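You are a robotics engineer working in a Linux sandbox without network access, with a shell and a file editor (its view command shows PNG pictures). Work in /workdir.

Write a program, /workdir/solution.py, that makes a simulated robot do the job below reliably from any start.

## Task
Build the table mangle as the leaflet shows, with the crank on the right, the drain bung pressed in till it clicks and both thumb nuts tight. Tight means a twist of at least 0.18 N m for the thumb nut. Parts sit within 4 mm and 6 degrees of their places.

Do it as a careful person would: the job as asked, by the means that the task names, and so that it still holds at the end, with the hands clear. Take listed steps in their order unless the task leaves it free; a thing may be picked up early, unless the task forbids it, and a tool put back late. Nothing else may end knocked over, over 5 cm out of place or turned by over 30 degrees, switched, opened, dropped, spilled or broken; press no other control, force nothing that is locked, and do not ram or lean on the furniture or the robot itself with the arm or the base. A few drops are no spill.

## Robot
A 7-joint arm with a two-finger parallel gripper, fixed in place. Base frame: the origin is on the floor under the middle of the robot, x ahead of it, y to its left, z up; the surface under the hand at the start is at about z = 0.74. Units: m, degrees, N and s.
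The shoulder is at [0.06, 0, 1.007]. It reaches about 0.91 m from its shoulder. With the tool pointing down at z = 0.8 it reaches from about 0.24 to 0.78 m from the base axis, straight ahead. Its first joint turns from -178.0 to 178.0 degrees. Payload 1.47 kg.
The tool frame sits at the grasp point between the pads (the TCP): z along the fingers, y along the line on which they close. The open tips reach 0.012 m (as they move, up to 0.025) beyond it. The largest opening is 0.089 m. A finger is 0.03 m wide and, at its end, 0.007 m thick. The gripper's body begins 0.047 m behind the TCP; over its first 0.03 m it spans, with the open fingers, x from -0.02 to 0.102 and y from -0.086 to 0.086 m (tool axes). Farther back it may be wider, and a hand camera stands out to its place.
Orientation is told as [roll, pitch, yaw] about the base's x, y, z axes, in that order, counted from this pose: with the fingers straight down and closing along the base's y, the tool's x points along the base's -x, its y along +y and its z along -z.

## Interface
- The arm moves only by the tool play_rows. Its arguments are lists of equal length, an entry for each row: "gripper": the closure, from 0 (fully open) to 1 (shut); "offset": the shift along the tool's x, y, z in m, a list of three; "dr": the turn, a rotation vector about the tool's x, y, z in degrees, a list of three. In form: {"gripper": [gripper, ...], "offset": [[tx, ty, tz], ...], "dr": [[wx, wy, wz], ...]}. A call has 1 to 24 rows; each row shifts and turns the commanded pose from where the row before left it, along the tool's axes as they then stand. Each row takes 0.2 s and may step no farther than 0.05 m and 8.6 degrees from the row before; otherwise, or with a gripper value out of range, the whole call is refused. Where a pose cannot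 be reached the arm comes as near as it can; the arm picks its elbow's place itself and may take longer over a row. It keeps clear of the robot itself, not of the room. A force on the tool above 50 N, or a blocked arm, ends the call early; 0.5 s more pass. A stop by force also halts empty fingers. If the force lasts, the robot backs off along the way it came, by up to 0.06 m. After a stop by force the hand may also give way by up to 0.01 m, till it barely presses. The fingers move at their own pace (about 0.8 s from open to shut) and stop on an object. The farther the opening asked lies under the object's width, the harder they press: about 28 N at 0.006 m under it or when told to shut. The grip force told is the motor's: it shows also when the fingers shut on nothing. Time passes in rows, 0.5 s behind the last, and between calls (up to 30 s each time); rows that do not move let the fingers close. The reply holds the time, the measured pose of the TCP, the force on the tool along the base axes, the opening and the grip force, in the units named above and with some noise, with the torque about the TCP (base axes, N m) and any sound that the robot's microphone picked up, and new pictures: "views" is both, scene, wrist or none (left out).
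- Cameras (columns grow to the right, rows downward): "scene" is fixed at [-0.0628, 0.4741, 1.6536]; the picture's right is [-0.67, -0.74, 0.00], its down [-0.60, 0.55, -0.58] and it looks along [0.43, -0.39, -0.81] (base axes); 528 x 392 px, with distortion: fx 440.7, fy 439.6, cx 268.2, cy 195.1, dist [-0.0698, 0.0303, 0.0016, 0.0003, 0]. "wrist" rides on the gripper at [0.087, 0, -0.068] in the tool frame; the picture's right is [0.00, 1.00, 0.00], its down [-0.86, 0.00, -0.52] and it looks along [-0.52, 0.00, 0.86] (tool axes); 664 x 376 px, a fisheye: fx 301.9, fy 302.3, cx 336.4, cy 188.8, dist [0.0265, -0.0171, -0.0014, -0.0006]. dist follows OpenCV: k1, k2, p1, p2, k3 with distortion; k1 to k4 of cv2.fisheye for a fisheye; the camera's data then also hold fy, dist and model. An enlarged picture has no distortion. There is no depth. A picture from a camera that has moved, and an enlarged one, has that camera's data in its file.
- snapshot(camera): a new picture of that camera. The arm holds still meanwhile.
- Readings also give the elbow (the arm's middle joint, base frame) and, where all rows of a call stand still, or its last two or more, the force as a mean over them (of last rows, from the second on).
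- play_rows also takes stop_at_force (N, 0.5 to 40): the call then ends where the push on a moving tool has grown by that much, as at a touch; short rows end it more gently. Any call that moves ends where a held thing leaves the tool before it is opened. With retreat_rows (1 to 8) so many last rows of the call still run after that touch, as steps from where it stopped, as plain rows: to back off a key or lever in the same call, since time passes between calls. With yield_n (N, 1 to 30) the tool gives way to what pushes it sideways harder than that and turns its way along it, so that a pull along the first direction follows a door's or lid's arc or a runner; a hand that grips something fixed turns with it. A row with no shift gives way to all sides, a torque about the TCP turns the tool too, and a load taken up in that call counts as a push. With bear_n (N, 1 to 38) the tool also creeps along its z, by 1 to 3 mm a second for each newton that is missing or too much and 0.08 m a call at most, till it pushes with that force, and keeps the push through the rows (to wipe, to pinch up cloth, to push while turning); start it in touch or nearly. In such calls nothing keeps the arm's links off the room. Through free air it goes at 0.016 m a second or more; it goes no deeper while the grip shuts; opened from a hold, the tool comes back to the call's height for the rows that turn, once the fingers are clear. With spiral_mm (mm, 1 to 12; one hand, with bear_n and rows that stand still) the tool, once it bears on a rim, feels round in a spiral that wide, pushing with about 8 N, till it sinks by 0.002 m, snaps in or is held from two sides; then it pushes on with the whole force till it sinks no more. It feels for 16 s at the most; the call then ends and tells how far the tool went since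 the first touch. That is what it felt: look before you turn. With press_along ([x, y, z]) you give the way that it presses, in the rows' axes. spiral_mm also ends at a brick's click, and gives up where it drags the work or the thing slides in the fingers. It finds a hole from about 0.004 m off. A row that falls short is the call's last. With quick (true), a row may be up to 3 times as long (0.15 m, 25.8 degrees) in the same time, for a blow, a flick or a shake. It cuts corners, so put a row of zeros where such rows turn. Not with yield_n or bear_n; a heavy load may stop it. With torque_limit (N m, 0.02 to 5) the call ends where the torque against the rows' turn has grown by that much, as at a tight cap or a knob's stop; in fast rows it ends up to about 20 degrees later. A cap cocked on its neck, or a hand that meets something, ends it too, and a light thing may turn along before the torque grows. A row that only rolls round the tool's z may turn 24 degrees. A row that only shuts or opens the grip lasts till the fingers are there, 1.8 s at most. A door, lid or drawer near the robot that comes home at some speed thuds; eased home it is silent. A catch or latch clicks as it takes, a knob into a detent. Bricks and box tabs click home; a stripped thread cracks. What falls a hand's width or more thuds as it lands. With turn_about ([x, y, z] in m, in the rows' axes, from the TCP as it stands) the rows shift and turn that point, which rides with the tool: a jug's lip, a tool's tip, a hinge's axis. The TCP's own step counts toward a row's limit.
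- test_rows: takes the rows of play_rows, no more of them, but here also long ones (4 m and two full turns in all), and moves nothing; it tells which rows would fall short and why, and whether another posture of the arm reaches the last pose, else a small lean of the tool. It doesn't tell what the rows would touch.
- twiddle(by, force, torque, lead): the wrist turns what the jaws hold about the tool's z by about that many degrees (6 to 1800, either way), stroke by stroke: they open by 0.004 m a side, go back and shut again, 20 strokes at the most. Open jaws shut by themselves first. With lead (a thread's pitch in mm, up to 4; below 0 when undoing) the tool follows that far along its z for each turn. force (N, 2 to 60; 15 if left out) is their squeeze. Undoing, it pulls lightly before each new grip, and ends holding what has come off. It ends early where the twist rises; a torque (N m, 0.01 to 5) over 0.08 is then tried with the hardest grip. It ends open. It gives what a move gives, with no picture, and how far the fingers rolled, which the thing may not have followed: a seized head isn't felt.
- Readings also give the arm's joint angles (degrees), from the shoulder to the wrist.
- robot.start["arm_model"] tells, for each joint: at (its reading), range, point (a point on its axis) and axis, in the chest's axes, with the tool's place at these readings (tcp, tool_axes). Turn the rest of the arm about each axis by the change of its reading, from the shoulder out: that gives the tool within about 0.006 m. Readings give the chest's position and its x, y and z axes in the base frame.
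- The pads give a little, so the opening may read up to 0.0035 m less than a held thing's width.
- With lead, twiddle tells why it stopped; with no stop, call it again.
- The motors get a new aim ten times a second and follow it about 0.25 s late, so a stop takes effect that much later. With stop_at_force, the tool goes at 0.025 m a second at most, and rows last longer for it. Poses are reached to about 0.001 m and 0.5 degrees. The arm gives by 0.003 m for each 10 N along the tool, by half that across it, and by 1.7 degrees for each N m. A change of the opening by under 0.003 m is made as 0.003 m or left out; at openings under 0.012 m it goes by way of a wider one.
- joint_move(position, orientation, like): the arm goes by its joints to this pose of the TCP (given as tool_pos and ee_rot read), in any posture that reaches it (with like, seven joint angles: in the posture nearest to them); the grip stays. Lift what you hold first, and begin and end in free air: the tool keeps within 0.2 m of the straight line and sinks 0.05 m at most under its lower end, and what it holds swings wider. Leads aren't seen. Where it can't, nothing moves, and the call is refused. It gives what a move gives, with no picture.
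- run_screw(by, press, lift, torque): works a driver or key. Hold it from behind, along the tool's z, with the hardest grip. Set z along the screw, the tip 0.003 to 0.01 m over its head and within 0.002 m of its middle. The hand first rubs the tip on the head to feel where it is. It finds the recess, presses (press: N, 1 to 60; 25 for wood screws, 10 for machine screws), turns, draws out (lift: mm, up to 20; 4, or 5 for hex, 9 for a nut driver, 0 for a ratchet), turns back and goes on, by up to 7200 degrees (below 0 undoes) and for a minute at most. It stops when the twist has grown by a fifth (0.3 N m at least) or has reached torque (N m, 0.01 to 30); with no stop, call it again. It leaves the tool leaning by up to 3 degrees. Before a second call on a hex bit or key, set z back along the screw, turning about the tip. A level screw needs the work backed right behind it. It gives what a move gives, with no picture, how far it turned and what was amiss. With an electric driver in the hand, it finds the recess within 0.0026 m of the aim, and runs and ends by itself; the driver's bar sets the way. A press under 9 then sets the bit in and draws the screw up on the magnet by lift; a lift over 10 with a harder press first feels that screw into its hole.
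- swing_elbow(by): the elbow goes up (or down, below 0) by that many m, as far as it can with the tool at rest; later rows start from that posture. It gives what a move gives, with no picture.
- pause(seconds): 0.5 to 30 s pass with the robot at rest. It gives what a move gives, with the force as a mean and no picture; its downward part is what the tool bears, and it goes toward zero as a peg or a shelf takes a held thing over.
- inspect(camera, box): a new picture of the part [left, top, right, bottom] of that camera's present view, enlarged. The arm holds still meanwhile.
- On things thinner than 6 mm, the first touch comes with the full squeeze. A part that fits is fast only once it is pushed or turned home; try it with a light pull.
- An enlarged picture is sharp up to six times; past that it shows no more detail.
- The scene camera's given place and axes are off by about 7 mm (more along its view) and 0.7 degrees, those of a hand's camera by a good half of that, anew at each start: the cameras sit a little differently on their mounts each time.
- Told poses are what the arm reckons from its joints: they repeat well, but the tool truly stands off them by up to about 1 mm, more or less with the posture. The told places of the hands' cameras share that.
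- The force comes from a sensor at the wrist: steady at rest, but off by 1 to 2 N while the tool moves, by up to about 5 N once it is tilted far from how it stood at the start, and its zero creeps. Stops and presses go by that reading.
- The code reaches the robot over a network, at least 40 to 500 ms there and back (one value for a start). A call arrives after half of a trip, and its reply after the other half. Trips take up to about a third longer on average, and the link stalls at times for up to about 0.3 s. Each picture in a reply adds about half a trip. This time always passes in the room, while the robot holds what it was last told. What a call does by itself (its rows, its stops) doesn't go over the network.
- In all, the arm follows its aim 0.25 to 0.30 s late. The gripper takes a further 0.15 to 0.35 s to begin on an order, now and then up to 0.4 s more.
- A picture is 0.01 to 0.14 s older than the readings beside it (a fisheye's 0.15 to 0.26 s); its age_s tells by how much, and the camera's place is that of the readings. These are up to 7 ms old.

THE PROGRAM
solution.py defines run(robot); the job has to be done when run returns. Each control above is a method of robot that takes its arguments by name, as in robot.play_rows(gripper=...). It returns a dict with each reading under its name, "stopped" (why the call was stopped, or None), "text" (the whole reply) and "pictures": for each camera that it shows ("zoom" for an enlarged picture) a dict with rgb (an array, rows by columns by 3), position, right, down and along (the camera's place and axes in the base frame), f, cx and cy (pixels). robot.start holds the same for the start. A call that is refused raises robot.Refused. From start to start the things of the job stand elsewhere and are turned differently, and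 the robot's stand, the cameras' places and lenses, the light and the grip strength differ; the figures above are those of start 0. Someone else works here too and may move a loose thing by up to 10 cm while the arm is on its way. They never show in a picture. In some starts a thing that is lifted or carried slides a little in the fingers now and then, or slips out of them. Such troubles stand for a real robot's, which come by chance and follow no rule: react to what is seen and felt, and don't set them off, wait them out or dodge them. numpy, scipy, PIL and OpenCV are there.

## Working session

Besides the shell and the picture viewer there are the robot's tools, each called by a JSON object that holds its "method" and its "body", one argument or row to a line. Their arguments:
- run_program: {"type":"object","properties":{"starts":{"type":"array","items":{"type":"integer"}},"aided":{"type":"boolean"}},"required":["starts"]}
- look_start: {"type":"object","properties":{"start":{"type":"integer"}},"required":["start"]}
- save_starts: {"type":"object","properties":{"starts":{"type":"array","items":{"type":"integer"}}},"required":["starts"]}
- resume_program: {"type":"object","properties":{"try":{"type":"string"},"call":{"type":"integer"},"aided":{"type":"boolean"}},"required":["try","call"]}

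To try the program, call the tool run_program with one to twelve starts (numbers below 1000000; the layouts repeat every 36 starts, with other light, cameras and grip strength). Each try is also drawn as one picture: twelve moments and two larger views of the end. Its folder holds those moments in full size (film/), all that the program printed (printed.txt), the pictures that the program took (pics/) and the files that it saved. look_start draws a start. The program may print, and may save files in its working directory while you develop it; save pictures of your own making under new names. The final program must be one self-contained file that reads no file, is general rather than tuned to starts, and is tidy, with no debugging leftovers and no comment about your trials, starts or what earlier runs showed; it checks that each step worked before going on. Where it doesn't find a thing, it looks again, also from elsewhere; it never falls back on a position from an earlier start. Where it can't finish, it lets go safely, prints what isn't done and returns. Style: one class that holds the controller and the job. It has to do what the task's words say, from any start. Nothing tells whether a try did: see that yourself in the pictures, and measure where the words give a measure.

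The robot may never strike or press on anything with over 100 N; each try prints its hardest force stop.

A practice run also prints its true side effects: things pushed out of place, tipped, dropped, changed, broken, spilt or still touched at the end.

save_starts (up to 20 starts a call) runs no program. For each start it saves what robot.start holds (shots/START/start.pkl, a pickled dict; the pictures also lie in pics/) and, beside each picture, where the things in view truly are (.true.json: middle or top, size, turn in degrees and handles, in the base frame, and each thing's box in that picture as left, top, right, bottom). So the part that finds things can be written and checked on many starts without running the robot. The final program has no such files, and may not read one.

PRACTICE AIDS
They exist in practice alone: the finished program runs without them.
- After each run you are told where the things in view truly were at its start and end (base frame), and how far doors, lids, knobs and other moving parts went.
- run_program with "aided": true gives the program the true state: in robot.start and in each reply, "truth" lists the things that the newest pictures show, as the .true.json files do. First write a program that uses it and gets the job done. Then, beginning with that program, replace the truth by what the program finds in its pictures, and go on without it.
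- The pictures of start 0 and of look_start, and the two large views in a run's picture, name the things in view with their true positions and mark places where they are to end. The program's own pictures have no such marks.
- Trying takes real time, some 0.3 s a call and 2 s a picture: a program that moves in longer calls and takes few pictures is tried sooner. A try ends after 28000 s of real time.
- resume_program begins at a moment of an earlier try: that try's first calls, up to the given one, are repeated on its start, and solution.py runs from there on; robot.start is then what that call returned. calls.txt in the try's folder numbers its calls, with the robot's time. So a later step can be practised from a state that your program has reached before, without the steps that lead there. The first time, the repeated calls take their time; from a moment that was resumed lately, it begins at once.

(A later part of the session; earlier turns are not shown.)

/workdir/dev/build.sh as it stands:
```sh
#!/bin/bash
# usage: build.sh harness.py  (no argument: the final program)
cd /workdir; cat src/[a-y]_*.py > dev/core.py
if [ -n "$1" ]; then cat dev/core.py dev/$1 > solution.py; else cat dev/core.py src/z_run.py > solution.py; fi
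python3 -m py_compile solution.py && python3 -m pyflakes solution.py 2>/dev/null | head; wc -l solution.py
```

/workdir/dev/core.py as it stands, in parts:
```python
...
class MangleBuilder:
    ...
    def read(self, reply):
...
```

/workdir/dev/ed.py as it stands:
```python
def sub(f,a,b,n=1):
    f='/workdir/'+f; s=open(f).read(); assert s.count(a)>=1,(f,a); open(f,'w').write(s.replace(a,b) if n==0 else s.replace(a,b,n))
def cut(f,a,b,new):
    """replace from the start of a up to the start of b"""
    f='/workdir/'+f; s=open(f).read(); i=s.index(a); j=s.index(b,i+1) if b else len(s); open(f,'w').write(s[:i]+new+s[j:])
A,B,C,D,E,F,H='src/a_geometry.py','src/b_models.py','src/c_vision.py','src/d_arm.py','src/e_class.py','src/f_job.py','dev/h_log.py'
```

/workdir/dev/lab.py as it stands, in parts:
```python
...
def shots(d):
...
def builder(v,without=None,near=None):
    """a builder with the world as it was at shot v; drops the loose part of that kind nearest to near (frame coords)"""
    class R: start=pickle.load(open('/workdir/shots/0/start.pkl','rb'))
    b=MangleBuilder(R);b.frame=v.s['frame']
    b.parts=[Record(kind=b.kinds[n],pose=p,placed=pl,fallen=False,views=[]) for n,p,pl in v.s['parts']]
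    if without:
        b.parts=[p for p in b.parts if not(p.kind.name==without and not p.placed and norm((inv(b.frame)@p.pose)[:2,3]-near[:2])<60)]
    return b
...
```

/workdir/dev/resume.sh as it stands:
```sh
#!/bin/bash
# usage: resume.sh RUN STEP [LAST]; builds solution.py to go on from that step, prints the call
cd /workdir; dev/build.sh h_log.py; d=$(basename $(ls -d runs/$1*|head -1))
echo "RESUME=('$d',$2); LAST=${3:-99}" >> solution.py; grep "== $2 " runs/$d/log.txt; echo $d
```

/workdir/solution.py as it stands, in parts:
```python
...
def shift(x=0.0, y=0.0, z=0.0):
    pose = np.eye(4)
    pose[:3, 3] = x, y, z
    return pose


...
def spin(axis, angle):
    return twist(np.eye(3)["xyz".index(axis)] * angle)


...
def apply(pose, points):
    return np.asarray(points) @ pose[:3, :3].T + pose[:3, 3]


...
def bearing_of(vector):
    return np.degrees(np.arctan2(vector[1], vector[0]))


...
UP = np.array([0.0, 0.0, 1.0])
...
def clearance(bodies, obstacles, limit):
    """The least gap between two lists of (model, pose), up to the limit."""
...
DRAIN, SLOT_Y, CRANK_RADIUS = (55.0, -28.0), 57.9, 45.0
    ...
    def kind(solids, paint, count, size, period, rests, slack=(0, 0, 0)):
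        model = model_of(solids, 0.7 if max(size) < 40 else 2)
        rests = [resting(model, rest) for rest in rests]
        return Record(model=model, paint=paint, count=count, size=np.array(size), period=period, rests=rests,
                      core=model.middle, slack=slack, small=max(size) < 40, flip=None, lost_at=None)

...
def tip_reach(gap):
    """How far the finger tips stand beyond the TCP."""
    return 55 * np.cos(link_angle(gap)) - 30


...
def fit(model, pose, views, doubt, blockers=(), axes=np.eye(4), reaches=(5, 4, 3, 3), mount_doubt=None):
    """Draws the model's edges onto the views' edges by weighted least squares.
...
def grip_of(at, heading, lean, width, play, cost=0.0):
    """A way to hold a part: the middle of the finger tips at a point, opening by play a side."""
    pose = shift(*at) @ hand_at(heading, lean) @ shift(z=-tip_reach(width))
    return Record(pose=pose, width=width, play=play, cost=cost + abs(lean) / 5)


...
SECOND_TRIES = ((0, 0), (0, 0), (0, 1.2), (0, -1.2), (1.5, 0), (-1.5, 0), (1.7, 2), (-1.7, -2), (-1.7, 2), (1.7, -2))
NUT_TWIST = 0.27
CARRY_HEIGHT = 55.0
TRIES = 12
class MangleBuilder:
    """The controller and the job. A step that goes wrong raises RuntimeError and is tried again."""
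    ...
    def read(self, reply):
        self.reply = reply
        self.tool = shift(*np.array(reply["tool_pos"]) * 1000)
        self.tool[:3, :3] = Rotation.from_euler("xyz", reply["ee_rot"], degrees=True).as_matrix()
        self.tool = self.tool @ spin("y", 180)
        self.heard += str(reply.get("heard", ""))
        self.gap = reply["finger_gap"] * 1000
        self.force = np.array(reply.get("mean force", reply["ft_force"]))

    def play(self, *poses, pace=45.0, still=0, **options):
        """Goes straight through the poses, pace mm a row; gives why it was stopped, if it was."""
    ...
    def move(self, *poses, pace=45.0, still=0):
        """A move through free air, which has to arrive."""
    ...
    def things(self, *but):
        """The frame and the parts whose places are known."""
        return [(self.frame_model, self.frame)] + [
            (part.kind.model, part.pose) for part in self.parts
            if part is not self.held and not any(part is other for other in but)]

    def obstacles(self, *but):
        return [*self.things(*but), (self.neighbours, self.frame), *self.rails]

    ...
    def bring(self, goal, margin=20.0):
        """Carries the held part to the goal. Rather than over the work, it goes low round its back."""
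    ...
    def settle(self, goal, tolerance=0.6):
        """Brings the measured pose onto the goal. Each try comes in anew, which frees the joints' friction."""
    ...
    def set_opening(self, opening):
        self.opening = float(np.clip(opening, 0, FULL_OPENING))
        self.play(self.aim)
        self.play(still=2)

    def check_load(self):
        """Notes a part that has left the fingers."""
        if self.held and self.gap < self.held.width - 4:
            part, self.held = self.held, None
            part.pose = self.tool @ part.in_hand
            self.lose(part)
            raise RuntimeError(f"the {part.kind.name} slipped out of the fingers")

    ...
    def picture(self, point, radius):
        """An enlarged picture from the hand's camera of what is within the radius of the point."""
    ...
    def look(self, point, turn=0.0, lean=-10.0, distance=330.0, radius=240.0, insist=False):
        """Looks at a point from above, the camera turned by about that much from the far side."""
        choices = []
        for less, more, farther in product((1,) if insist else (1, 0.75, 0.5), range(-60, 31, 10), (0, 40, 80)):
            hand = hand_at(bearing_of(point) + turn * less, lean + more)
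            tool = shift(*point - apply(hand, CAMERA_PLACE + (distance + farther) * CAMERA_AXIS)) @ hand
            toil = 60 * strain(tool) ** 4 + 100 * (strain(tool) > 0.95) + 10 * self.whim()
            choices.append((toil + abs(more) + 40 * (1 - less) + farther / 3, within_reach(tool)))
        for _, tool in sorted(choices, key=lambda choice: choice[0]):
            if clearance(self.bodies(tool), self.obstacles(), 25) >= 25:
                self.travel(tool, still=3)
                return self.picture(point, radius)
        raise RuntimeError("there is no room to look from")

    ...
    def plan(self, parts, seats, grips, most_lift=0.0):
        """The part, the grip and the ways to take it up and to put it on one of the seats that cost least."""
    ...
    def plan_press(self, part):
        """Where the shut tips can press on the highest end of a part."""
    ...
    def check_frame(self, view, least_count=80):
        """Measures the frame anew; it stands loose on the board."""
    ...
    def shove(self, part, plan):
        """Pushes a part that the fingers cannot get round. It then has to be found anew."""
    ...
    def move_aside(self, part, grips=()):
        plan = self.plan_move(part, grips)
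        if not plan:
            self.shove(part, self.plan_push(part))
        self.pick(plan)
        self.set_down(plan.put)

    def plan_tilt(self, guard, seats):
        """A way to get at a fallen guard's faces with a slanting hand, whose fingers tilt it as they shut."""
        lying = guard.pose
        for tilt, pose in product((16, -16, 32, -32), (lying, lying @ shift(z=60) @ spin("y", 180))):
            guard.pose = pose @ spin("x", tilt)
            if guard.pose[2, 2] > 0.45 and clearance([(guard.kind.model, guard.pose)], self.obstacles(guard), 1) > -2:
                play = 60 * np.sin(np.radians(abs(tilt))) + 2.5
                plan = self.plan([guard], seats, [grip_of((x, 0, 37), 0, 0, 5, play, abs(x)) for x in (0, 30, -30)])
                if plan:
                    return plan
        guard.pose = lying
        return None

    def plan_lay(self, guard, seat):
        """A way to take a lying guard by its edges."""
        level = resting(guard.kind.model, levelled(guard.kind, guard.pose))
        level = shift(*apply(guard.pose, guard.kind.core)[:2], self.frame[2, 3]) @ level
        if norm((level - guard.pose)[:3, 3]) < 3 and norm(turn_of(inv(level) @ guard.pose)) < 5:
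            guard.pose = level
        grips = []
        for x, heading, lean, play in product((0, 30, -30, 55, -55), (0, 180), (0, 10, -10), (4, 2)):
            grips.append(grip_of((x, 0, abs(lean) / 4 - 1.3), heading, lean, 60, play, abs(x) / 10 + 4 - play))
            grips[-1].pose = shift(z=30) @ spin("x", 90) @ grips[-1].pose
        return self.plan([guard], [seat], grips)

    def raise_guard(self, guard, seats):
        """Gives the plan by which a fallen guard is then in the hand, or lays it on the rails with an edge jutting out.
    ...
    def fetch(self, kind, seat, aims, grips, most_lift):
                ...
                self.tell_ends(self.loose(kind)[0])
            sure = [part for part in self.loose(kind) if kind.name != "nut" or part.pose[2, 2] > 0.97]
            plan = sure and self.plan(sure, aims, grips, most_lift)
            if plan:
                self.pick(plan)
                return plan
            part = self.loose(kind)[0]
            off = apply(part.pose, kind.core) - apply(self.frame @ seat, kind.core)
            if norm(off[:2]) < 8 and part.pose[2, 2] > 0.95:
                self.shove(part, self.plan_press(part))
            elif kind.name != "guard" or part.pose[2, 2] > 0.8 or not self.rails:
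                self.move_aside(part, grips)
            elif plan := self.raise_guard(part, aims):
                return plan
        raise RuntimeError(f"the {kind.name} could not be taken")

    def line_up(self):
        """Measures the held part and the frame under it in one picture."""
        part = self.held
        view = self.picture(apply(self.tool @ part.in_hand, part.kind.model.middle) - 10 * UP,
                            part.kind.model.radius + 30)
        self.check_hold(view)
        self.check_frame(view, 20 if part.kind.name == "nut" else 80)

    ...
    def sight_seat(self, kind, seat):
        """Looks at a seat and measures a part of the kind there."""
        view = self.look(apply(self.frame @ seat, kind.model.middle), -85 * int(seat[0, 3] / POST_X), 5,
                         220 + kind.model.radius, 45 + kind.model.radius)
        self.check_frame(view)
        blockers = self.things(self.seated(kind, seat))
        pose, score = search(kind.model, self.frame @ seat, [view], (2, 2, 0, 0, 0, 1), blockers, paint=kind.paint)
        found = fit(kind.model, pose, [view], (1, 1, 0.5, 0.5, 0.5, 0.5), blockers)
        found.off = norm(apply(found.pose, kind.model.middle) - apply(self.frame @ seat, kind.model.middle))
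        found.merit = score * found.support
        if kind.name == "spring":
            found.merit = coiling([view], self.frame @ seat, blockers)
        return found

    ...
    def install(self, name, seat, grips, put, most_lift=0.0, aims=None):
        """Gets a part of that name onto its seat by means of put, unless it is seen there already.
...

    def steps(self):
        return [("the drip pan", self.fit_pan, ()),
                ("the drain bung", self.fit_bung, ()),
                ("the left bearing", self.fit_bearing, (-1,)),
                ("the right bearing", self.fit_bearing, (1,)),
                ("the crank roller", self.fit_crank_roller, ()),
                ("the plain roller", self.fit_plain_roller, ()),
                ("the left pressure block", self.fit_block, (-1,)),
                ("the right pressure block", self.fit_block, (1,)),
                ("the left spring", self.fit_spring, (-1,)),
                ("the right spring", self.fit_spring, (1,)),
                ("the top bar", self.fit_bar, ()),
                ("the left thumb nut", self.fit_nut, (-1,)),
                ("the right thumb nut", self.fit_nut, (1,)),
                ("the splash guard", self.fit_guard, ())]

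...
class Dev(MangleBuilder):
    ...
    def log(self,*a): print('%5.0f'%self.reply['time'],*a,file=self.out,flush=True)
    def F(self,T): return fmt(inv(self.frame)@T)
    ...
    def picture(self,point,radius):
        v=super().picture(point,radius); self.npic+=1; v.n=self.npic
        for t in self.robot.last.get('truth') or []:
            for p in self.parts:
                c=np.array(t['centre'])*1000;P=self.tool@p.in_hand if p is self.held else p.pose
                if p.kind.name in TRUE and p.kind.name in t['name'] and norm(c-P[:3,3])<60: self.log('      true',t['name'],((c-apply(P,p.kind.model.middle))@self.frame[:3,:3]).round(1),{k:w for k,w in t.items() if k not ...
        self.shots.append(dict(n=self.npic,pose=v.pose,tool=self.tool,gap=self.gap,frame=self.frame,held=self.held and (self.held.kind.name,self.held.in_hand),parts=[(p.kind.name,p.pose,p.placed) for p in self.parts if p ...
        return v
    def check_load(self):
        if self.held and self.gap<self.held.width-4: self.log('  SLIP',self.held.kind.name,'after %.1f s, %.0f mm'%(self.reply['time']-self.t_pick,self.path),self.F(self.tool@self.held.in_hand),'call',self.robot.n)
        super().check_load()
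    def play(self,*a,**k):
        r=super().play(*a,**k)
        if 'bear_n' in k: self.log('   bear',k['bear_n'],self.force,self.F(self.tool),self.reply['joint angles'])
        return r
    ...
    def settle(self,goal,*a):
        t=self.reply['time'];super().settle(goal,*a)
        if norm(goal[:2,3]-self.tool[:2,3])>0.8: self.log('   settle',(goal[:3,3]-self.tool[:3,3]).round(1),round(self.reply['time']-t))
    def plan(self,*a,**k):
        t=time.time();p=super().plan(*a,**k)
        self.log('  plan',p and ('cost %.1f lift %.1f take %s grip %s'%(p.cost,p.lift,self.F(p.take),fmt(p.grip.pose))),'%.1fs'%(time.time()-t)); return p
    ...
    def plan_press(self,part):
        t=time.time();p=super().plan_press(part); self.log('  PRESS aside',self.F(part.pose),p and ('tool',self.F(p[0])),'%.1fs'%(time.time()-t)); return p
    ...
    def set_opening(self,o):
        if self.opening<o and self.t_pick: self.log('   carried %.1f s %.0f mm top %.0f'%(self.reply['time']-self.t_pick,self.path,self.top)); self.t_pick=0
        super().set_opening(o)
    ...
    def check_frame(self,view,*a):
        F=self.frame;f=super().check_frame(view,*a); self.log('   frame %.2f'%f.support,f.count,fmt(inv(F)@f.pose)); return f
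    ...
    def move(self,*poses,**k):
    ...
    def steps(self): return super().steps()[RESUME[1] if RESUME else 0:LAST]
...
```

```bash
cd /workdir; dev/resume.sh 037_start57 13; cat >> solution.py <<'EOF'
def fit_guard(self):
    def slip_in(plan):
        def tool_at(x, y, z, lean, drawn=0):
            guard = shift(x, SLOT_Y + y, z) @ spin("x", -lean) @ shift(z=drawn) @ inv(behind) @ plan.seat
            return self.frame @ guard @ inv(plan.part.in_hand)
        def feel(tag):
            T=[]
            for i in range(2):
                self.play(still=2); T.append(np.array(self.reply['torque'])@self.frame[:3,:3])
            e=apply(inv(self.frame)@self.tool@plan.part.in_hand,[0,0,0])
            self.log('FEEL',tag,e.round(1),'F',(self.force@self.frame[:3,:3]).round(1),'T',np.round(T,3).tolist())
        def free():
            v=self.picture(apply(self.tool @ plan.part.in_hand, plan.part.kind.model.middle) - 10 * UP, 120)
            k=plan.part.kind;pose=self.tool@plan.part.in_hand
            axes=shift(*apply(self.tool,[0,0,tip_reach(5)-6]))@spin('z',bearing_of(self.tool[:3,1])-90)
            f=fit(k.model,pose,[v],(1.5,0.5,0.3,0.1,0.05,0.2),self.things(),axes,(10,7,5,4,3))
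            g=fit(self.frame_model, self.frame, [v], (1, 1, 0.4, 0, 0, 0.1), [(k.model,pose)]+self.things()[1:], self.frame,reaches=(9, 7, 5, 4, 3))
            self.log('FREE',v.n,'%.2f'%f.support,self.F(f.pose),'frame',self.F(g.pose))
        self.bring(tool_at(0, 22, 56, 15))
        for x0,xs in ((-1,()),(0,(-0.7,-1.4,-2.1)),(-3,(-2.3,-1.6,-0.9,-0.2)),(2,(1.3,0.6,-0.1,-0.8,-1.5))):
            self.move(tool_at(0, 2, 53, 15), pace=10, still=3)
            if x0==-1: self.line_up()
            free()
            self.settle(tool_at(x0, 0, 44, 14), 0.35); feel('above %g'%x0)
            for z in (38,35.5,33):
                self.play(tool_at(x0, -0.7*(44-z)/11, z, 14-2.5*(44-z)/11), pace=2, stop_at_force=5); feel('z %g'%z)
            free()
            for x in xs:
                self.play(tool_at(x,-0.7,33,11.5)); feel('x %g'%x)
        self.move(tool_at(0, 2, 53, 15), pace=10, still=3); free()
        raise SystemError
    seat, behind = shift(0, SLOT_Y, 13), shift(0, SLOT_Y + 27, 48) @ spin("x", -12)
    grips = [grip_of((x, 0, 35), 0, lean, 5, 3.5, abs(x) / 10) for x, lean in product((0, 25, -25), range(-20, 21, 10))]
    self.install("guard", seat, grips, slip_in, aims=[behind])
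MangleBuilder.fit_guard=fit_guard
EOF
```

```text
2127 solution.py
 1113 == 13 fit_guard () call 374 real 1276
037_start57
```

{"method": "resume_program", "body": {
  "try": "037_start57",
  "call": 374
}}

```text
start 57: the program ran to its end; ended at 1269 s after 118 calls; force stops 0; side effects: wr guard is still touched; picture: runs/038_start57/film.png
truly, at the start (base frame, m): drip pan middle [0.059, 0.535, 0.759], turned -34.0 degrees; crank roller middle [0.418, 0.175, 0.771], turned 45.0 degrees; plain roller middle [0.141, 0.636, 0.776], turned 45.0 degrees; bronze bearing middle [0.474, 0.324, 0.762], turned -61.0 degrees; pressure block middle [0.504, 0.204, 0.765], turned 145.0 degrees; pressure spring middle [0.525, 0.364, 0.76], turned -76.0 degrees; bronze bearing middle [0.541, 0.162, 0.762], turned 133.0 degrees; pressure block middle [0.548, 0.305, 0.765], turned -30.0 degrees; pressure spring middle [0.566, 0.34, 0.76], turned -45.0 degrees; top bar middle [0.194, 0.697, 0.763], turned -45.0 degrees; splash guard middle [0.605, 0.336, 0.779], turned -45.0 degrees; thumb nut middle [0.576, 0.265, 0.757], turned -45.0 degrees; thumb nut middle [0.637, 0.237, 0.757], turned -120.0 degrees; drain bung middle [0.143, 0.382, 0.757], turned 119.0 degrees; mangle frame middle [0.307, 0.42, 0.846], turned -45.0 degrees; mangle board middle [0.318, 0.431, 0.751], turned -45.0 degrees
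truly, at the end (base frame, m): drip pan middle [0.305, 0.418, 0.773], turned -45.0 degrees; crank roller middle [0.322, 0.397, 0.803], turned -135.0 degrees; plain roller middle [0.304, 0.417, 0.862], turned 45.0 degrees; bronze bearing middle [0.23, 0.492, 0.812], turned -45.0 degrees; pressure block middle [0.23, 0.492, 0.889], turned 135.0 degrees; bronze bearing middle [0.378, 0.342, 0.812], turned 135.0 degrees; pressure block middle [0.378, 0.343, 0.889], turned -45.0 degrees; top bar middle [0.304, 0.418, 0.926], turned -45.0 degrees; splash guard middle [0.353, 0.464, 0.83], turned -45.0 degrees; thumb nut middle [0.393, 0.358, 0.94], turned -62.0 degrees; thumb nut middle [0.215, 0.477, 0.94], turned -138.0 degrees; drain bung middle [0.324, 0.359, 0.776], turned 62.0 degrees; mangle frame middle [0.307, 0.42, 0.846], turned -45.0 degrees; mangle board middle [0.318, 0.431, 0.751], turned -45.0 degrees; mangle leaflet middle [0.491, 0.604, 0.883], turned -45.0 degrees
Traceback (most recent call last):
  File "solution.py", line 2124, in run
    try: b.build()
         ~~~~~~~^^
  File "solution.py", line 1985, in build
    self.persist(*steps[0][1:])
    ~~~~~~~~~~~~^^^^^^^^^^^^^^^
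  File "solution.py", line 2107, in persist
    super().persist(step,args)
    ~~~~~~~~~~~~~~~^^^^^^^^^^^
  File "solution.py", line 1968, in persist
    return step(*arguments)
  File "solution.py", line 2162, in fit_guard
    self.install("guard", seat, grips, slip_in, aims=[behind])
    ~~~~~~~~~~~~^^^^^^^^^^^^^^^^^^^^^^^^^^^^^^^^^^^^^^^^^^^^^^
  File "solution.py", line 1745, in install
    put(self.fetch(kind, seat, aims or [seat], grips, most_lift))
    ~~~^^^^^^^^^^^^^^^^^^^^^^^^^^^^^^^^^^^^^^^^^^^^^^^^^^^^^^^^^^
  File "solution.py", line 2159, in slip_in
    raise SystemError
SystemError
```

```bash
cd /workdir; grep "FEEL\|FREE\|hold\|frame\|picked" runs/038_start57/log.txt | cut -c1-170
```

```text
 1134   picked pic 2 merit 1.12 firm 0.55 moved [-0.0 -1.5 -0.1 | -1.1 0.2 -0.2] gap 4.8 F [ 1.1 -0.6 -0.2] grip 26.8
 1141    hold guard pic 3 0.69 281 [-0.   0.2 -0.5] [ 0.1 -0.   0.1]
 1141    frame 0.68 233 [0.5 -0.4 0.1 | 0.0 0.0 -0.0]
 1141 FREE 4 0.75 [1.1 60.6 53.5 | -14.8 0.2 -0.0] frame [-0.0 0.0 0.0 | 0.0 0.0 -0.0]
 1152 FEEL above -1 [-1.  57.9 44.4] F [ 1.1  0.6 -0.3] T [[-0.05, 0.191, -0.04], [-0.085, 0.155, -0.03]]
 1156 FEEL z 38 [-0.4 57.9 38.1] F [ 0.7 -0.  -0.4] T [[0.028, 0.113, -0.02], [0.014, 0.085, -0.01]]
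 1159 FEEL z 35.5 [-0.7 57.7 35.1] F [ 0.9  0.4 -0.5] T [[-0.029, 0.141, -0.02], [-0.064, 0.12, -0.02]]
 1163 FEEL z 33 [-0.7 57.  32.7] F [ 0.7  1.7 -0.1] T [[-0.0, 0.141, -0.03], [0.021, 0.177, -0.02]]
 1163 FREE 5 0.75 [0.9 57.2 32.7 | -11.6 -0.1 0.2] frame [0.5 -0.3 0.1 | 0.0 0.0 0.1]
 1166 FREE 6 0.74 [1.0 59.7 53.4 | -14.9 0.3 0.0] frame [0.2 -0.0 0.0 | 0.0 0.0 -0.0]
 1170 FEEL above 0 [ 0.1 57.6 44.1] F [ 0.8  0.4 -0.3] T [[-0.036, 0.106, -0.02], [-0.007, 0.106, -0.02]]
 1174 FEEL z 38 [-0.3 57.2 37.7] F [ 1.   0.4 -0.4] T [[-0.071, 0.127, -0.02], [-0.043, 0.127, -0.02]]
 1177 FEEL z 35.5 [-0.2 57.4 36.3] F [-1.1  0.4  0.3] T [[0.006, 0.205, -0.02], [-0.036, 0.205, -0.02]]
 1181 FEEL z 33 [-0.4 57.3 33.1] F [ 0.3  0.2 -0.3] T [[0.014, 0.17, -0.01], [0.021, 0.191, -0.02]]
 1181 FREE 7 0.65 [1.0 57.4 33.2 | -11.4 0.1 0.1] frame [0.4 -0.2 0.1 | 0.0 0.0 0.1]
 1185 FEEL x -0.7 [-0.4 57.3 33.1] F [ 0.5  0.2 -0.4] T [[-0.015, 0.156, -0.02], [-0.008, 0.177, -0.02]]
 1189 FEEL x -1.4 [-1.8 57.4 32.8] F [ 0.7  0.3 -0.4] T [[-0.022, 0.106, -0.01], [-0.036, 0.092, -0.01]]
 1192 FEEL x -2.1 [-1.8 57.4 32.8] F [ 0.7  0.3 -0.4] T [[-0.05, 0.092, -0.01], [-0.078, 0.078, -0.01]]
 1194 FREE 8 0.74 [1.5 59.4 53.3 | -15.1 0.3 -0.0] frame [0.2 -0.1 0.0 | 0.0 0.0 0.0]
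 1206 FEEL above -3 [-3.4 58.  44. ] F [ 0.7  0.3 -0.3] T [[-0.029, 0.113, -0.02], [-0.043, 0.085, -0.01]]
 1210 FEEL z 38 [-3.  58.  37.9] F [ 0.9  0.2 -0.2] T [[-0.015, 0.127, -0.03], [-0.0, 0.127, -0.03]]
 1213 FEEL z 35.5 [-3.6 58.3 36.8] F [0.8 0.9 2.8] T [[-0.029, 0.382, -0.08], [0.006, 0.389, -0.07]]
 1217 FEEL z 33 [-3.8 58.2 36.3] F [1.6 0.9 5.1] T [[-0.101, 0.509, -0.05], [-0.08, 0.573, -0.07]]
 1217 FREE 9 0.67 [-2.2 58.3 36.4 | -11.7 1.0 0.0] frame [0.2 -0.0 0.1 | 0.0 0.0 0.1]
 1221 FEEL x -2.3 [-3.7 58.3 36.1] F [0.8 0.2 6.1] T [[-0.144, 0.678, -0.03], [-0.136, 0.671, -0.02]]
 1224 FEEL x -1.6 [-3.5 58.3 36. ] F [0.8 0.2 6. ] T [[-0.129, 0.664, -0.01], [-0.151, 0.657, -0.02]]
 1228 FEEL x -0.9 [-3.5 58.3 35.9] F [ 0.1 -0.3  6. ] T [[-0.172, 0.636, -0.03], [-0.158, 0.636, -0.04]]
 1231 FEEL x -0.2 [-2.9 58.  35.8] F [-0.7  0.5  5.5] T [[-0.101, 0.664, -0.04], [-0.115, 0.678, -0.05]]
 1233 FREE 10 0.76 [1.8 59.9 53.7 | -15.1 0.1 0.3] frame [0.1 0.0 -0.0 | 0.0 0.0 0.0]
 1238 FEEL above 2 [ 1.7 58.1 44.3] F [ 0.6  0.3 -0.5] T [[-0.028, 0.056, -0.01], [-0.05, 0.092, -0.02]]
 1242 FEEL z 38 [ 1.9 57.8 38.4] F [ 0.7  0.5 -0.4] T [[-0.057, 0.071, -0.01], [-0.064, 0.106, -0.02]]
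 1245 FEEL z 35.5 [ 2.4 58.  36.7] F [0.2 0.3 2.9] T [[-0.106, -0.135, -0.04], [-0.099, -0.113, -0.04]]
 1249 FEEL z 33 [ 2.4 57.6 36.2] F [-0.6  0.7  5.3] T [[-0.091, -0.262, -0.01], [-0.091, -0.219, -0.03]]
 1249 FREE 11 0.81 [3.4 57.6 36.3 | -11.3 -0.6 -0.2] frame [0.2 -0.3 0.1 | 0.0 0.0 0.1]
 1253 FEEL x 1.3 [ 2.6 57.6 36.1] F [0.3 0.4 4.7] T [[-0.098, -0.227, -0.02], [-0.091, -0.248, -0.01]]
 1256 FEEL x 0.6 [ 2.6 57.6 35.9] F [ 1.4 -0.4  4.7] T [[-0.155, -0.283, 0.02], [-0.14, -0.297, 0.02]]
 1260 FEEL x -0.1 [ 2.6 57.9 35.6] F [2.  0.3 4.5] T [[-0.112, -0.326, 0.04], [-0.091, -0.347, 0.05]]
 1263 FEEL x -0.8 [ 2.4 57.9 35.6] F [1.8 0.3 4.5] T [[-0.119, -0.304, 0.03], [-0.105, -0.333, 0.03]]
 1266 FEEL x -1.5 [ 1.9 57.9 35.1] F [ 2.8 -0.9  4.9] T [[-0.19, -0.347, 0.05], [-0.169, -0.326, 0.05]]
 1268 FREE 12 0.79 [0.9 60.4 53.2 | -15.1 0.3 -0.1] frame [0.2 0.1 0.0 | 0.0 0.0 -0.0]
```

```bash
cd /workdir; cat > /tmp/g.py <<'EOF'
exec(open('/workdir/dev/lab.py').read())
import re
res={}
for d in sorted(glob.glob('/workdir/runs/037*')):
    L=open(d+'/log.txt').read();V=shots(os.path.basename(d))
    for name,n in re.findall(r'hold (guard|bar|pan|plain roller|crank roller) pic (\d+)',L):
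        v=V[int(n)];b=builder(v);k=b.kinds[name];tool=v.s['tool'];pose=tool@v.s['held'][1];bl=b.things()
        axes=shift(*apply(tool,[0,0,tip_reach(v.s['gap'])-6]))@spin('z',bearing_of(tool[:3,1])-90)
        f=fit(k.model,pose,[v],(1.5,0.5,0.5,0.1,0.1,0.2),bl,axes,(10,7,5,4,3))
        g=fit(k.model,pose,[v],(0.05,0.5,1,0.1,0.1,0.2),bl,axes,(10,7,5,4,3))
        res.setdefault(name,[]).append('%s:%s(%.2f/%.2f)'%(d[-2:],((f.pose-g.pose)[:3,3]@axes[:3,:3])[[0,2]].round(1),f.support,g.support))
for k,v in res.items(): print(k,' '.join(v))
EOF
python3 /tmp/g.py; for d in runs/037*; do echo $d $(awk '/== /{if(s)printf "%s:%d ",substr(s,5,5),n; s=$4;n=0} /   hold/{n++} END{print substr(s,5,5)":"n}' $d/log.txt); done
```

```text
pan 51:[1.3 0. ](0.81/0.82) 52:[ 0.8 -0.2](0.93/0.92) 53:[ 1.1 -0.1](0.91/0.86) 54:[1.4 0.1](0.94/0.88) 55:[ 0.7 -0. ](0.89/0.88) 56:[ 0.5 -0. ](0.75/0.76) 57:[ 1.3 -0. ](0.83/0.79) 58:[1.1 0.1](0.94/0.87)
crank roller 51:[ 0.5 -0.1](0.83/0.83) 52:[ 0.3 -0. ](0.92/0.93) 53:[ 0.4 -0.1](0.89/0.90) 54:[ 0.7 -0.1](0.87/0.88) 55:[ 0.8 -0. ](0.94/0.93) 56:[ 0.2 -0. ](0.71/0.70) 57:[ 0.9 -0.1](0.68/0.69) 58:[ 0.4 -0.1](0.87/0.85)
plain roller 51:[ 0.8 -0. ](0.94/0.95) 52:[ 0.8 -0.1](0.93/0.93) 53:[ 0.4 -0. ](0.94/0.94) 54:[ 1.  -0.1](0.94/0.94) 55:[ 0.1 -0. ](0.93/0.93) 56:[ 0.6 -0.1](0.87/0.90) 57:[0.3 0.2](0.53/0.52) 58:[-0.1  0. ](0.94/0.93)
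bar 51:[-0. -0.](0.99/0.99) 52:[-0.1  0. ](0.97/0.97) 53:[ 0.2 -0. ](0.98/0.96) 54:[-0.2  0. ](0.98/0.97) 55:[-0.1  0. ](0.94/0.95) 56:[1.2 0.1](0.95/0.95) 57:[0.7 3.5](0.46/0.64) 58:[-0.4  0. ](0.99/0.98)
guard 51:[-1.4  0.1](0.88/0.74) 51:[-1.5 -0.5](0.96/0.75) 52:[-0.9 -0.4](0.72/0.70) 52:[-1.1 -0.3](0.74/0.73) 52:[ 2.2 -0.5](0.97/0.74) 52:[-1.2 -0.5](0.84/0.78) 52:[ 2.1 -0.3](0.97/0.77) 52:[-1.4 -0.2](0.79/0.71) 52:[ 2.1 -0.1](0.91/0.73) 52:[-1.8 -0.3](0.82/0.76) 52:[ 2.1 -0.1](0.96/0.74) 52:[-0.5  0.1](0.86/0.78) 53:[-0.1  0. ](0.97/0.97) 53:[-0.3 -0.1](0.97/0.97) 54:[-2.  -0.1](0.87/0.71) 54:[-1.7 -0.1](0.83/0.74) 55:[0.1 0.5](0.93/0.95) 55:[-0.1 -0. ](0.95/0.95) 56:[-0.3 -0.9](0.81/0.70) 56:[-0.  -0.7](0.87/0.97) 57:[-0.8 -0.1](0.76/0.67) 57:[-0.7  0.5](0.79/0.72) 58:[-0.1 -0.5](0.89/0.90) 58:[-0.  -0.1](0.92/0.93)
runs/037_start51 pan:1 bung:2 beari:1 beari:1 crank:1 plain:1 block:1 block:1 sprin:1 sprin:1 bar:1 nut:1 nut:1 guard:2
runs/037_start52 pan:1 bung:3 beari:1 beari:1 crank:2 plain:1 block:1 block:1 sprin:1 sprin:1 bar:1 nut:1 nut:1 guard:10
runs/037_start53 pan:1 bung:3 beari:4 beari:2 crank:1 plain:1 block:1 block:1 sprin:1 sprin:1 bar:1 nut:1 nut:1 guard:2
runs/037_start54 pan:1 bung:2 beari:1 beari:1 crank:2 plain:1 block:1 block:1 sprin:1 sprin:1 bar:1 nut:1 nut:1 guard:2
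runs/037_start55 pan:1 bung:2 beari:1 beari:1 crank:2 plain:1 block:1 block:2 sprin:1 sprin:1 bar:1 nut:1 nut:1 guard:2
runs/037_start56 pan:1 bung:2 beari:1 beari:1 crank:1 plain:1 block:1 block:1 sprin:1 sprin:1 bar:1 nut:1 nut:1 guard:2
runs/037_start57 pan:1 bung:2 beari:1 beari:1 crank:1 plain:1 block:1 block:1 sprin:1 sprin:1 bar:1 nut:1 nut:1 guard:2
runs/037_start58 pan:1 bung:1 beari:1 beari:2 crank:2 plain:1 block:1 block:1 sprin:1 sprin:1 bar:1 nut:1 nut:1 guard:2
```

```bash
cd /workdir; cat > /tmp/g.py <<'EOF'
exec(open('/workdir/dev/lab.py').read())
import re
for d in sorted(glob.glob('/workdir/runs/03[3478]*')):
    L=open(d+'/log.txt').read();V=shots(os.path.basename(d));out=[]
    for n in re.findall(r'(?:hold guard pic|FREE) (\d+)',L):
        v=V[int(n)];b=builder(v);k=b.kinds['guard'];tool=v.s['tool'];pose=tool@v.s['held'][1];bl=b.things()
        axes=shift(*apply(tool,[0,0,tip_reach(v.s['gap'])-6]))@spin('z',bearing_of(tool[:3,1])-90)
        fs=[fit(k.model,shift(*x*axes[:3,0])@pose,[v],(1,0.5,0.5,0.1,0.1,0.2),bl,axes,(7,5,4,3)) for x in (-3,-1.5,0,1.5,3)]
        f=max(fs,key=lambda f:f.support)
        out.append('%+.1f(%.2f)'%(((f.pose-pose)[:3,3]@b.frame[:3,0]),f.support))
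    if out: print(d[-11:],' '.join(out))
EOF
python3 /tmp/g.py; sed -n '/^def fit(/,/^def /p' src/c_vision.py
```

```text
033_start34 -0.0(0.82) -0.0(0.81)
033_start35 +0.6(0.89) +1.3(0.94)
033_start43 +0.6(0.84) +0.6(0.96) +0.6(0.96) +0.6(0.95)
033_start45 -0.2(0.92) +1.0(0.68)
033_start50 +3.0(0.76) +3.1(0.69) +2.5(0.67) -0.0(0.79) +2.9(0.72)
034_start40 +0.3(0.97) +0.4(0.94)
037_start51 +1.4(0.88) +1.5(0.97)
037_start52 -2.2(0.97) -2.1(0.93) -2.2(0.97) -2.2(0.95) -2.1(0.98) -2.1(0.95) -2.1(0.97) -2.2(0.97) -2.2(0.96) -2.2(0.93)
037_start53 +0.0(0.97) +0.1(0.98)
037_start54 +2.0(0.87) +1.7(0.83)
037_start55 -0.1(0.93) +0.0(0.96)
037_start56 +0.3(0.81) +1.9(0.93)
037_start57 +0.8(0.76) +0.5(0.80)
037_start58 -1.8(0.91) -0.1(0.94)
038_start57 +1.3(0.77) +1.2(0.77) +1.1(0.85) +1.3(0.73) +1.1(0.84) +1.3(0.74) +1.3(0.83) +1.3(0.77) +1.0(0.81) +1.3(0.79)
def fit(model, pose, views, doubt, blockers=(), axes=np.eye(4), reaches=(5, 4, 3, 3), mount_doubt=None):
    """Draws the model's edges onto the views' edges by weighted least squares.

    doubt is how far off each of the six changes may be. With mount_doubt the cameras' common
    mounting error is fitted too and the views are put right. Gives the pose, the share of edge
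    points that then lie on an edge (support), and that share among those that fix x or y (firm).
    """
    doubt = np.r_[doubt, np.zeros(6) if mount_doubt is None else mount_doubt]
    moved = np.zeros(12)
    for reach in reaches:
        pivot = pivot_of(model, pose, axes)
        rates, offsets = [np.zeros((0, 12))], [np.zeros(0)]
        for view in views:
            points, normals, _ = outline(view, model, pose, blockers, 700)
            if len(points):
                offsets.append(nearest_edges(view, project(view, points), normals, reach))
                rates.append(np.c_[pixel_rates(view, points, normals, pivot),
                                   -pixel_rates(view, points, normals, view.pose)] * doubt)
        rates, offsets, step = np.vstack(rates), np.concatenate(offsets), np.zeros(12)
        found = np.isfinite(offsets)
        if found.sum() < 12:
            return Record(pose=pose, support=0.0, firm=0.0, count=len(offsets))
        for _ in range(5):
            misfit = (offsets - rates @ step)[found]
            weighted = rates[found].T * min(1, 60 / found.sum()) / (1 + (misfit / max(0.7, reach / 4)) ** 2)
            step = np.linalg.solve(weighted @ rates[found] + np.eye(12), weighted @ offsets[found] - moved)
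        moved += step
        pose = nudged(pose, pivot, step[:6] * doubt[:6])
        for view in views if mount_doubt is not None else ():
            view.pose = nudged(view.pose, view.pose, step[6:] * doubt[6:])
    near = max(1.3, 0.45 * min(view.focal[0] / norm(view.pose[:3, 3] - pivot[:3, 3]) for view in views))
    hits, bearing = abs(offsets - rates @ step) < near, rates[:, :2] ** 2 + 1e-9
    return Record(pose=pose, support=hits.mean(), firm=(hits @ bearing / bearing.sum(0)).min(), count=len(hits))


# Ranges of red over green, green over blue and brightness (logarithms), told from the board's wood.
PAINTS = {"red": ((0.2, 3), (-0.6, -0.08), (-3, 1)),
          "gold": ((-0.1, 0.5), (0.22, 2), (-3, 1)),
          "black": ((-0.2, 0.1), (-0.4, -0.06), (-3, -0.7)),
          "wire": ((-0.14, 0.06), (-0.35, -0.07), (-3, 1)),
          "coils": ((-0.14, 0.12), (-0.35, 0.04), (-3, 1)),
          "steel": ((-0.16, -0.03), (-0.35, -0.15), (-0.7, 1)),
          "slate": ((-0.28, -0.13), (-0.4, -0.21), (-1.1, -0.05)),
          "cream": ((-0.11, 0), (-0.18, -0.05), (-0.3, 1)),
          "copper": ((0.12, 0.42), (-0.1, 0.22), (-1.3, -0.2)),
          "blue": ((-0.8, 0.1), (-1.2, -0.33), (-2, 0.3))}
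PAINT_SOFTNESS = (0.05, 0.06, 0.25)
WOOD = (0.1, 0.23)


def wood_among(colours):
```

```bash
cd /workdir; grep -h "seat guard" runs/03[0-7]*/log.txt | awk '{print $7,$9,$13}' | tr '\n' ';'; cat > /tmp/e.py <<'EOF'
exec(open('/workdir/dev/ed.py').read())
cut(F,"    def fit_guard(self):","    def steps(self):",'''    def guard_tool(self, plan, x, y, z, lean, drawn=0.0):
        """The tool pose with the guard's foot at x, y, z from the slot, leaning back; drawn moves the hand up it."""
        guard = shift(x, SLOT_Y + y, z) @ spin("x", -lean) @ shift(z=drawn) @ inv(GUARD_BEHIND) @ plan.seat
        return self.frame @ guard @ inv(plan.part.in_hand)

    def enter_slot(self, plan):
        """Feels the guard's foot into its sockets and gives where. The torque tells which end stands on a wall."""
        x = 0.0
        for y in (0, 0, 0, 1, -1, 0, 1, -1, 0, 0):
            self.move(self.guard_tool(plan, x, 2, 53, 15), pace=10, still=3)
            self.line_up()
            self.settle(self.guard_tool(plan, x, y, 44, 14), 0.35)
            unloaded = self.torque
            for down in (0.55, 0.87, 1):
                goal = self.guard_tool(plan, x, y - 0.7 * down, 44 - 11 * down, 14 - 2.5 * down)
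                stopped = self.play(goal, pace=2, still=1, stop_at_force=7)
                self.check_load()
                if stopped or self.tool[2, 3] > goal[2, 3] + 1.3:
                    x += 1.2 * np.sign((self.torque - unloaded) @ self.frame[:3, 1]) * (down > 0.6)
                    break
            else:
                return x, y
        raise RuntimeError("the guard does not go in")

    def fit_guard(self):
        """The bar is in an upright hand's way, so the guard enters leaning back and slides home."""
        def slip_in(plan):
            self.bring(self.guard_tool(plan, 0, 22, 56, 15))
            x, y = self.enter_slot(plan)
            self.held = None
            self.set_opening(12)
            plan.part.pose, plan.part.placed = self.frame @ seat, True
            drawn = 50 - apply(inv(plan.part.in_hand), [0, 0, tip_reach(self.gap)])[2]
            self.play(self.guard_tool(plan, x, y - 1, 33, 14, drawn), self.guard_tool(plan, x, y - 18, 35.5, 22, drawn),
                      pace=3, still=3, stop_at_force=5)
            self.move(self.guard_tool(plan, x, y + 5, 80, 22, drawn), pace=10)

        seat = shift(0, SLOT_Y, 13)
        grips = [grip_of((x, 0, 35), 0, lean, 5, 3.5, abs(x) / 10)
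                 for x, lean in product((0, 25, -25), range(-20, 21, 10))]
        self.install("guard", seat, grips, slip_in, aims=[GUARD_BEHIND])

''')
sub(E,"NUT_TWIST = 0.27\n","GUARD_BEHIND = shift(0, SLOT_Y + 27, 48) @ spin(\"x\", -12)\nNUT_TWIST = 0.27\n")
sub(E,"""        self.force = np.array(reply.get("mean force", reply["ft_force"]))
""","""        self.force = np.array(reply.get("mean force", reply["ft_force"]))
        self.torque = np.array(reply["torque"])
""")
sub(E,"choices.append((toil + abs(more) + 40","choices.append((toil + abs(more) * (1 + 2 * insist) + 40")
sub(E,"""                         220 + kind.model.radius, 45 + kind.model.radius)
        self.check_frame(view)""","""                         220 + kind.model.radius, 45 + kind.model.radius, insist=kind.name == "guard")
        self.check_frame(view)""")
cut(E,"    def plan_tilt(self, guard, seats):","    def plan_lay(self",'''    def plan_tilt(self, guard, seats):
        """A way to get at a fallen or jammed guard's faces with a slanting hand, whose fingers tilt it as they shut."""
        lying, jammed = guard.pose, guard.pose[2, 2] > 0.9
        hinge, depth = (shift(z=48), 44) if jammed else (np.eye(4), 37)
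        for tilt, pose in product((16, -16, 32, -32), (lying, lying @ shift(z=60) @ spin("y", 180))):
            guard.pose = pose @ hinge @ spin("x", tilt) @ inv(hinge)
            is_clear = clearance([(guard.kind.model, guard.pose)], self.obstacles(guard), 1) > -2
            if guard.pose[2, 2] > 0.45 and (jammed or is_clear):
                play = (60 - hinge[2, 3]) * np.sin(np.radians(abs(tilt))) + 2.5
                grips = [grip_of((x, 0, depth), 0, 0, 5, play, abs(x)) for x in (0, 30, -30)]
                if plan := self.plan([guard], seats, grips):
                    return plan
        guard.pose = lying
        return None

''')
sub(E,"""            if norm(off[:2]) < 8 and part.pose[2, 2] > 0.95:
                self.shove(part, self.plan_press(part))
            elif kind.name != "guard" or part.pose[2, 2] > 0.8 or not self.rails:
                self.move_aside(part, grips)
            elif plan := self.raise_guard(part, aims):
                return plan
""","""            jammed = norm(off[:2]) < 10 and part.pose[2, 2] > 0.95
            if kind.name == "guard" and self.rails and (part.pose[2, 2] < 0.8 or jammed and self.attempt % 2):
                if plan := self.raise_guard(part, aims):
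                    return plan
            elif jammed:
                self.shove(part, self.plan_press(part))
            else:
                self.move_aside(part, grips)
""")
EOF
python3 /tmp/e.py; dev/resume.sh 037_start57 13; cat >> solution.py <<'EOF'
def enter_slot(self,plan):
    if self.attempt==0:
        self.move(self.guard_tool(plan, 0, 2, 53, 15), pace=10, still=3); self.line_up()
        self.settle(self.guard_tool(plan, 1.5, 0, 44, 14), 0.35); self.play(self.guard_tool(plan,1.5,-0.7,34,11.5),pace=2); return 1.5,0
    r=MangleBuilder.enter_slot(self,plan); self.log('ENTERED',r); return r
Dev.enter_slot=enter_slot
EOF
```

```text
1.27 0.93 2.4;0.15 0.29 3.5;0.15 0.29 3.4;0.13 0.26 4.0;0.13 0.25 4.0;0.14 0.28 3.3;0.14 0.30 3.6;0.17 0.33 3.4;0.14 0.29 3.5;1.21 0.96 1.7;1.43 0.99 1.4;1.42 0.99 0.6;0.14 0.51 5.5;0.10 0.41 5.0;0.13 0.51 5.7;0.12 0.46 5.0;0.10 0.43 4.1;0.12 0.44 5.5;0.10 0.41 5.1;0.27 0.69 3.0;0.26 0.69 3.3;0.29 0.67 5.2;0.09 0.40 4.5;0.14 0.25 4.8;0.14 0.24 3.6;0.32 0.64 5.1;0.33 0.67 5.1;0.32 0.65 5.3;0.31 0.64 5.4;0.30 0.63 5.4;0.29 0.55 5.5;0.29 0.56 5.3;0.33 0.65 5.4;0.32 0.67 5.4;0.27 0.55 4.8;0.32 0.65 5.4;1.25 0.92 1.5;1.38 0.98 1.2;1.24 0.93 1.7;1.31 0.95 1.3;1.35 0.99 1.2;0.87 0.75 1.1;0.17 0.27 5.3;0.15 0.24 5.3;0.15 0.25 3.8;0.84 0.77 1.8;1.19 0.92 1.4;2143 solution.py
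 1113 == 13 fit_guard () call 374 real 1276
037_start57
```

{"method": "resume_program", "body": {
  "try": "037_start57",
  "call": 374
}}

```text
start 57: the program ran to its end; ended at 1977 s after 366 calls; force stops 0; side effects: none; picture: runs/039_start57/film.png
truly, at the start (base frame, m): drip pan middle [0.059, 0.535, 0.759], turned -34.0 degrees; crank roller middle [0.418, 0.175, 0.771], turned 45.0 degrees; plain roller middle [0.141, 0.636, 0.776], turned 45.0 degrees; bronze bearing middle [0.474, 0.324, 0.762], turned -61.0 degrees; pressure block middle [0.504, 0.204, 0.765], turned 145.0 degrees; pressure spring middle [0.525, 0.364, 0.76], turned -76.0 degrees; bronze bearing middle [0.541, 0.162, 0.762], turned 133.0 degrees; pressure block middle [0.548, 0.305, 0.765], turned -30.0 degrees; pressure spring middle [0.566, 0.34, 0.76], turned -45.0 degrees; top bar middle [0.194, 0.697, 0.763], turned -45.0 degrees; splash guard middle [0.605, 0.336, 0.779], turned -45.0 degrees; thumb nut middle [0.576, 0.265, 0.757], turned -45.0 degrees; thumb nut middle [0.637, 0.237, 0.757], turned -120.0 degrees; drain bung middle [0.143, 0.382, 0.757], turned 119.0 degrees; mangle frame middle [0.307, 0.42, 0.846], turned -45.0 degrees; mangle board middle [0.318, 0.431, 0.751], turned -45.0 degrees
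truly, at the end (base frame, m): drip pan middle [0.305, 0.418, 0.773], turned -45.0 degrees; crank roller middle [0.322, 0.397, 0.803], turned -135.0 degrees; plain roller middle [0.304, 0.417, 0.862], turned 45.0 degrees; bronze bearing middle [0.23, 0.492, 0.812], turned -45.0 degrees; pressure block middle [0.23, 0.492, 0.889], turned 135.0 degrees; bronze bearing middle [0.378, 0.343, 0.812], turned 135.0 degrees; pressure block middle [0.378, 0.343, 0.889], turned -45.0 degrees; top bar middle [0.304, 0.418, 0.926], turned -45.0 degrees; splash guard middle [0.352, 0.46, 0.793], turned -41.0 degrees; thumb nut middle [0.393, 0.358, 0.94], turned -62.0 degrees; thumb nut middle [0.215, 0.477, 0.94], turned -138.0 degrees; drain bung middle [0.324, 0.359, 0.776], turned 62.0 degrees; mangle frame middle [0.307, 0.42, 0.846], turned -45.0 degrees; mangle board middle [0.318, 0.431, 0.751], turned -45.0 degrees
Stopped: a step went wrong too often. Not done: the splash guard.
```

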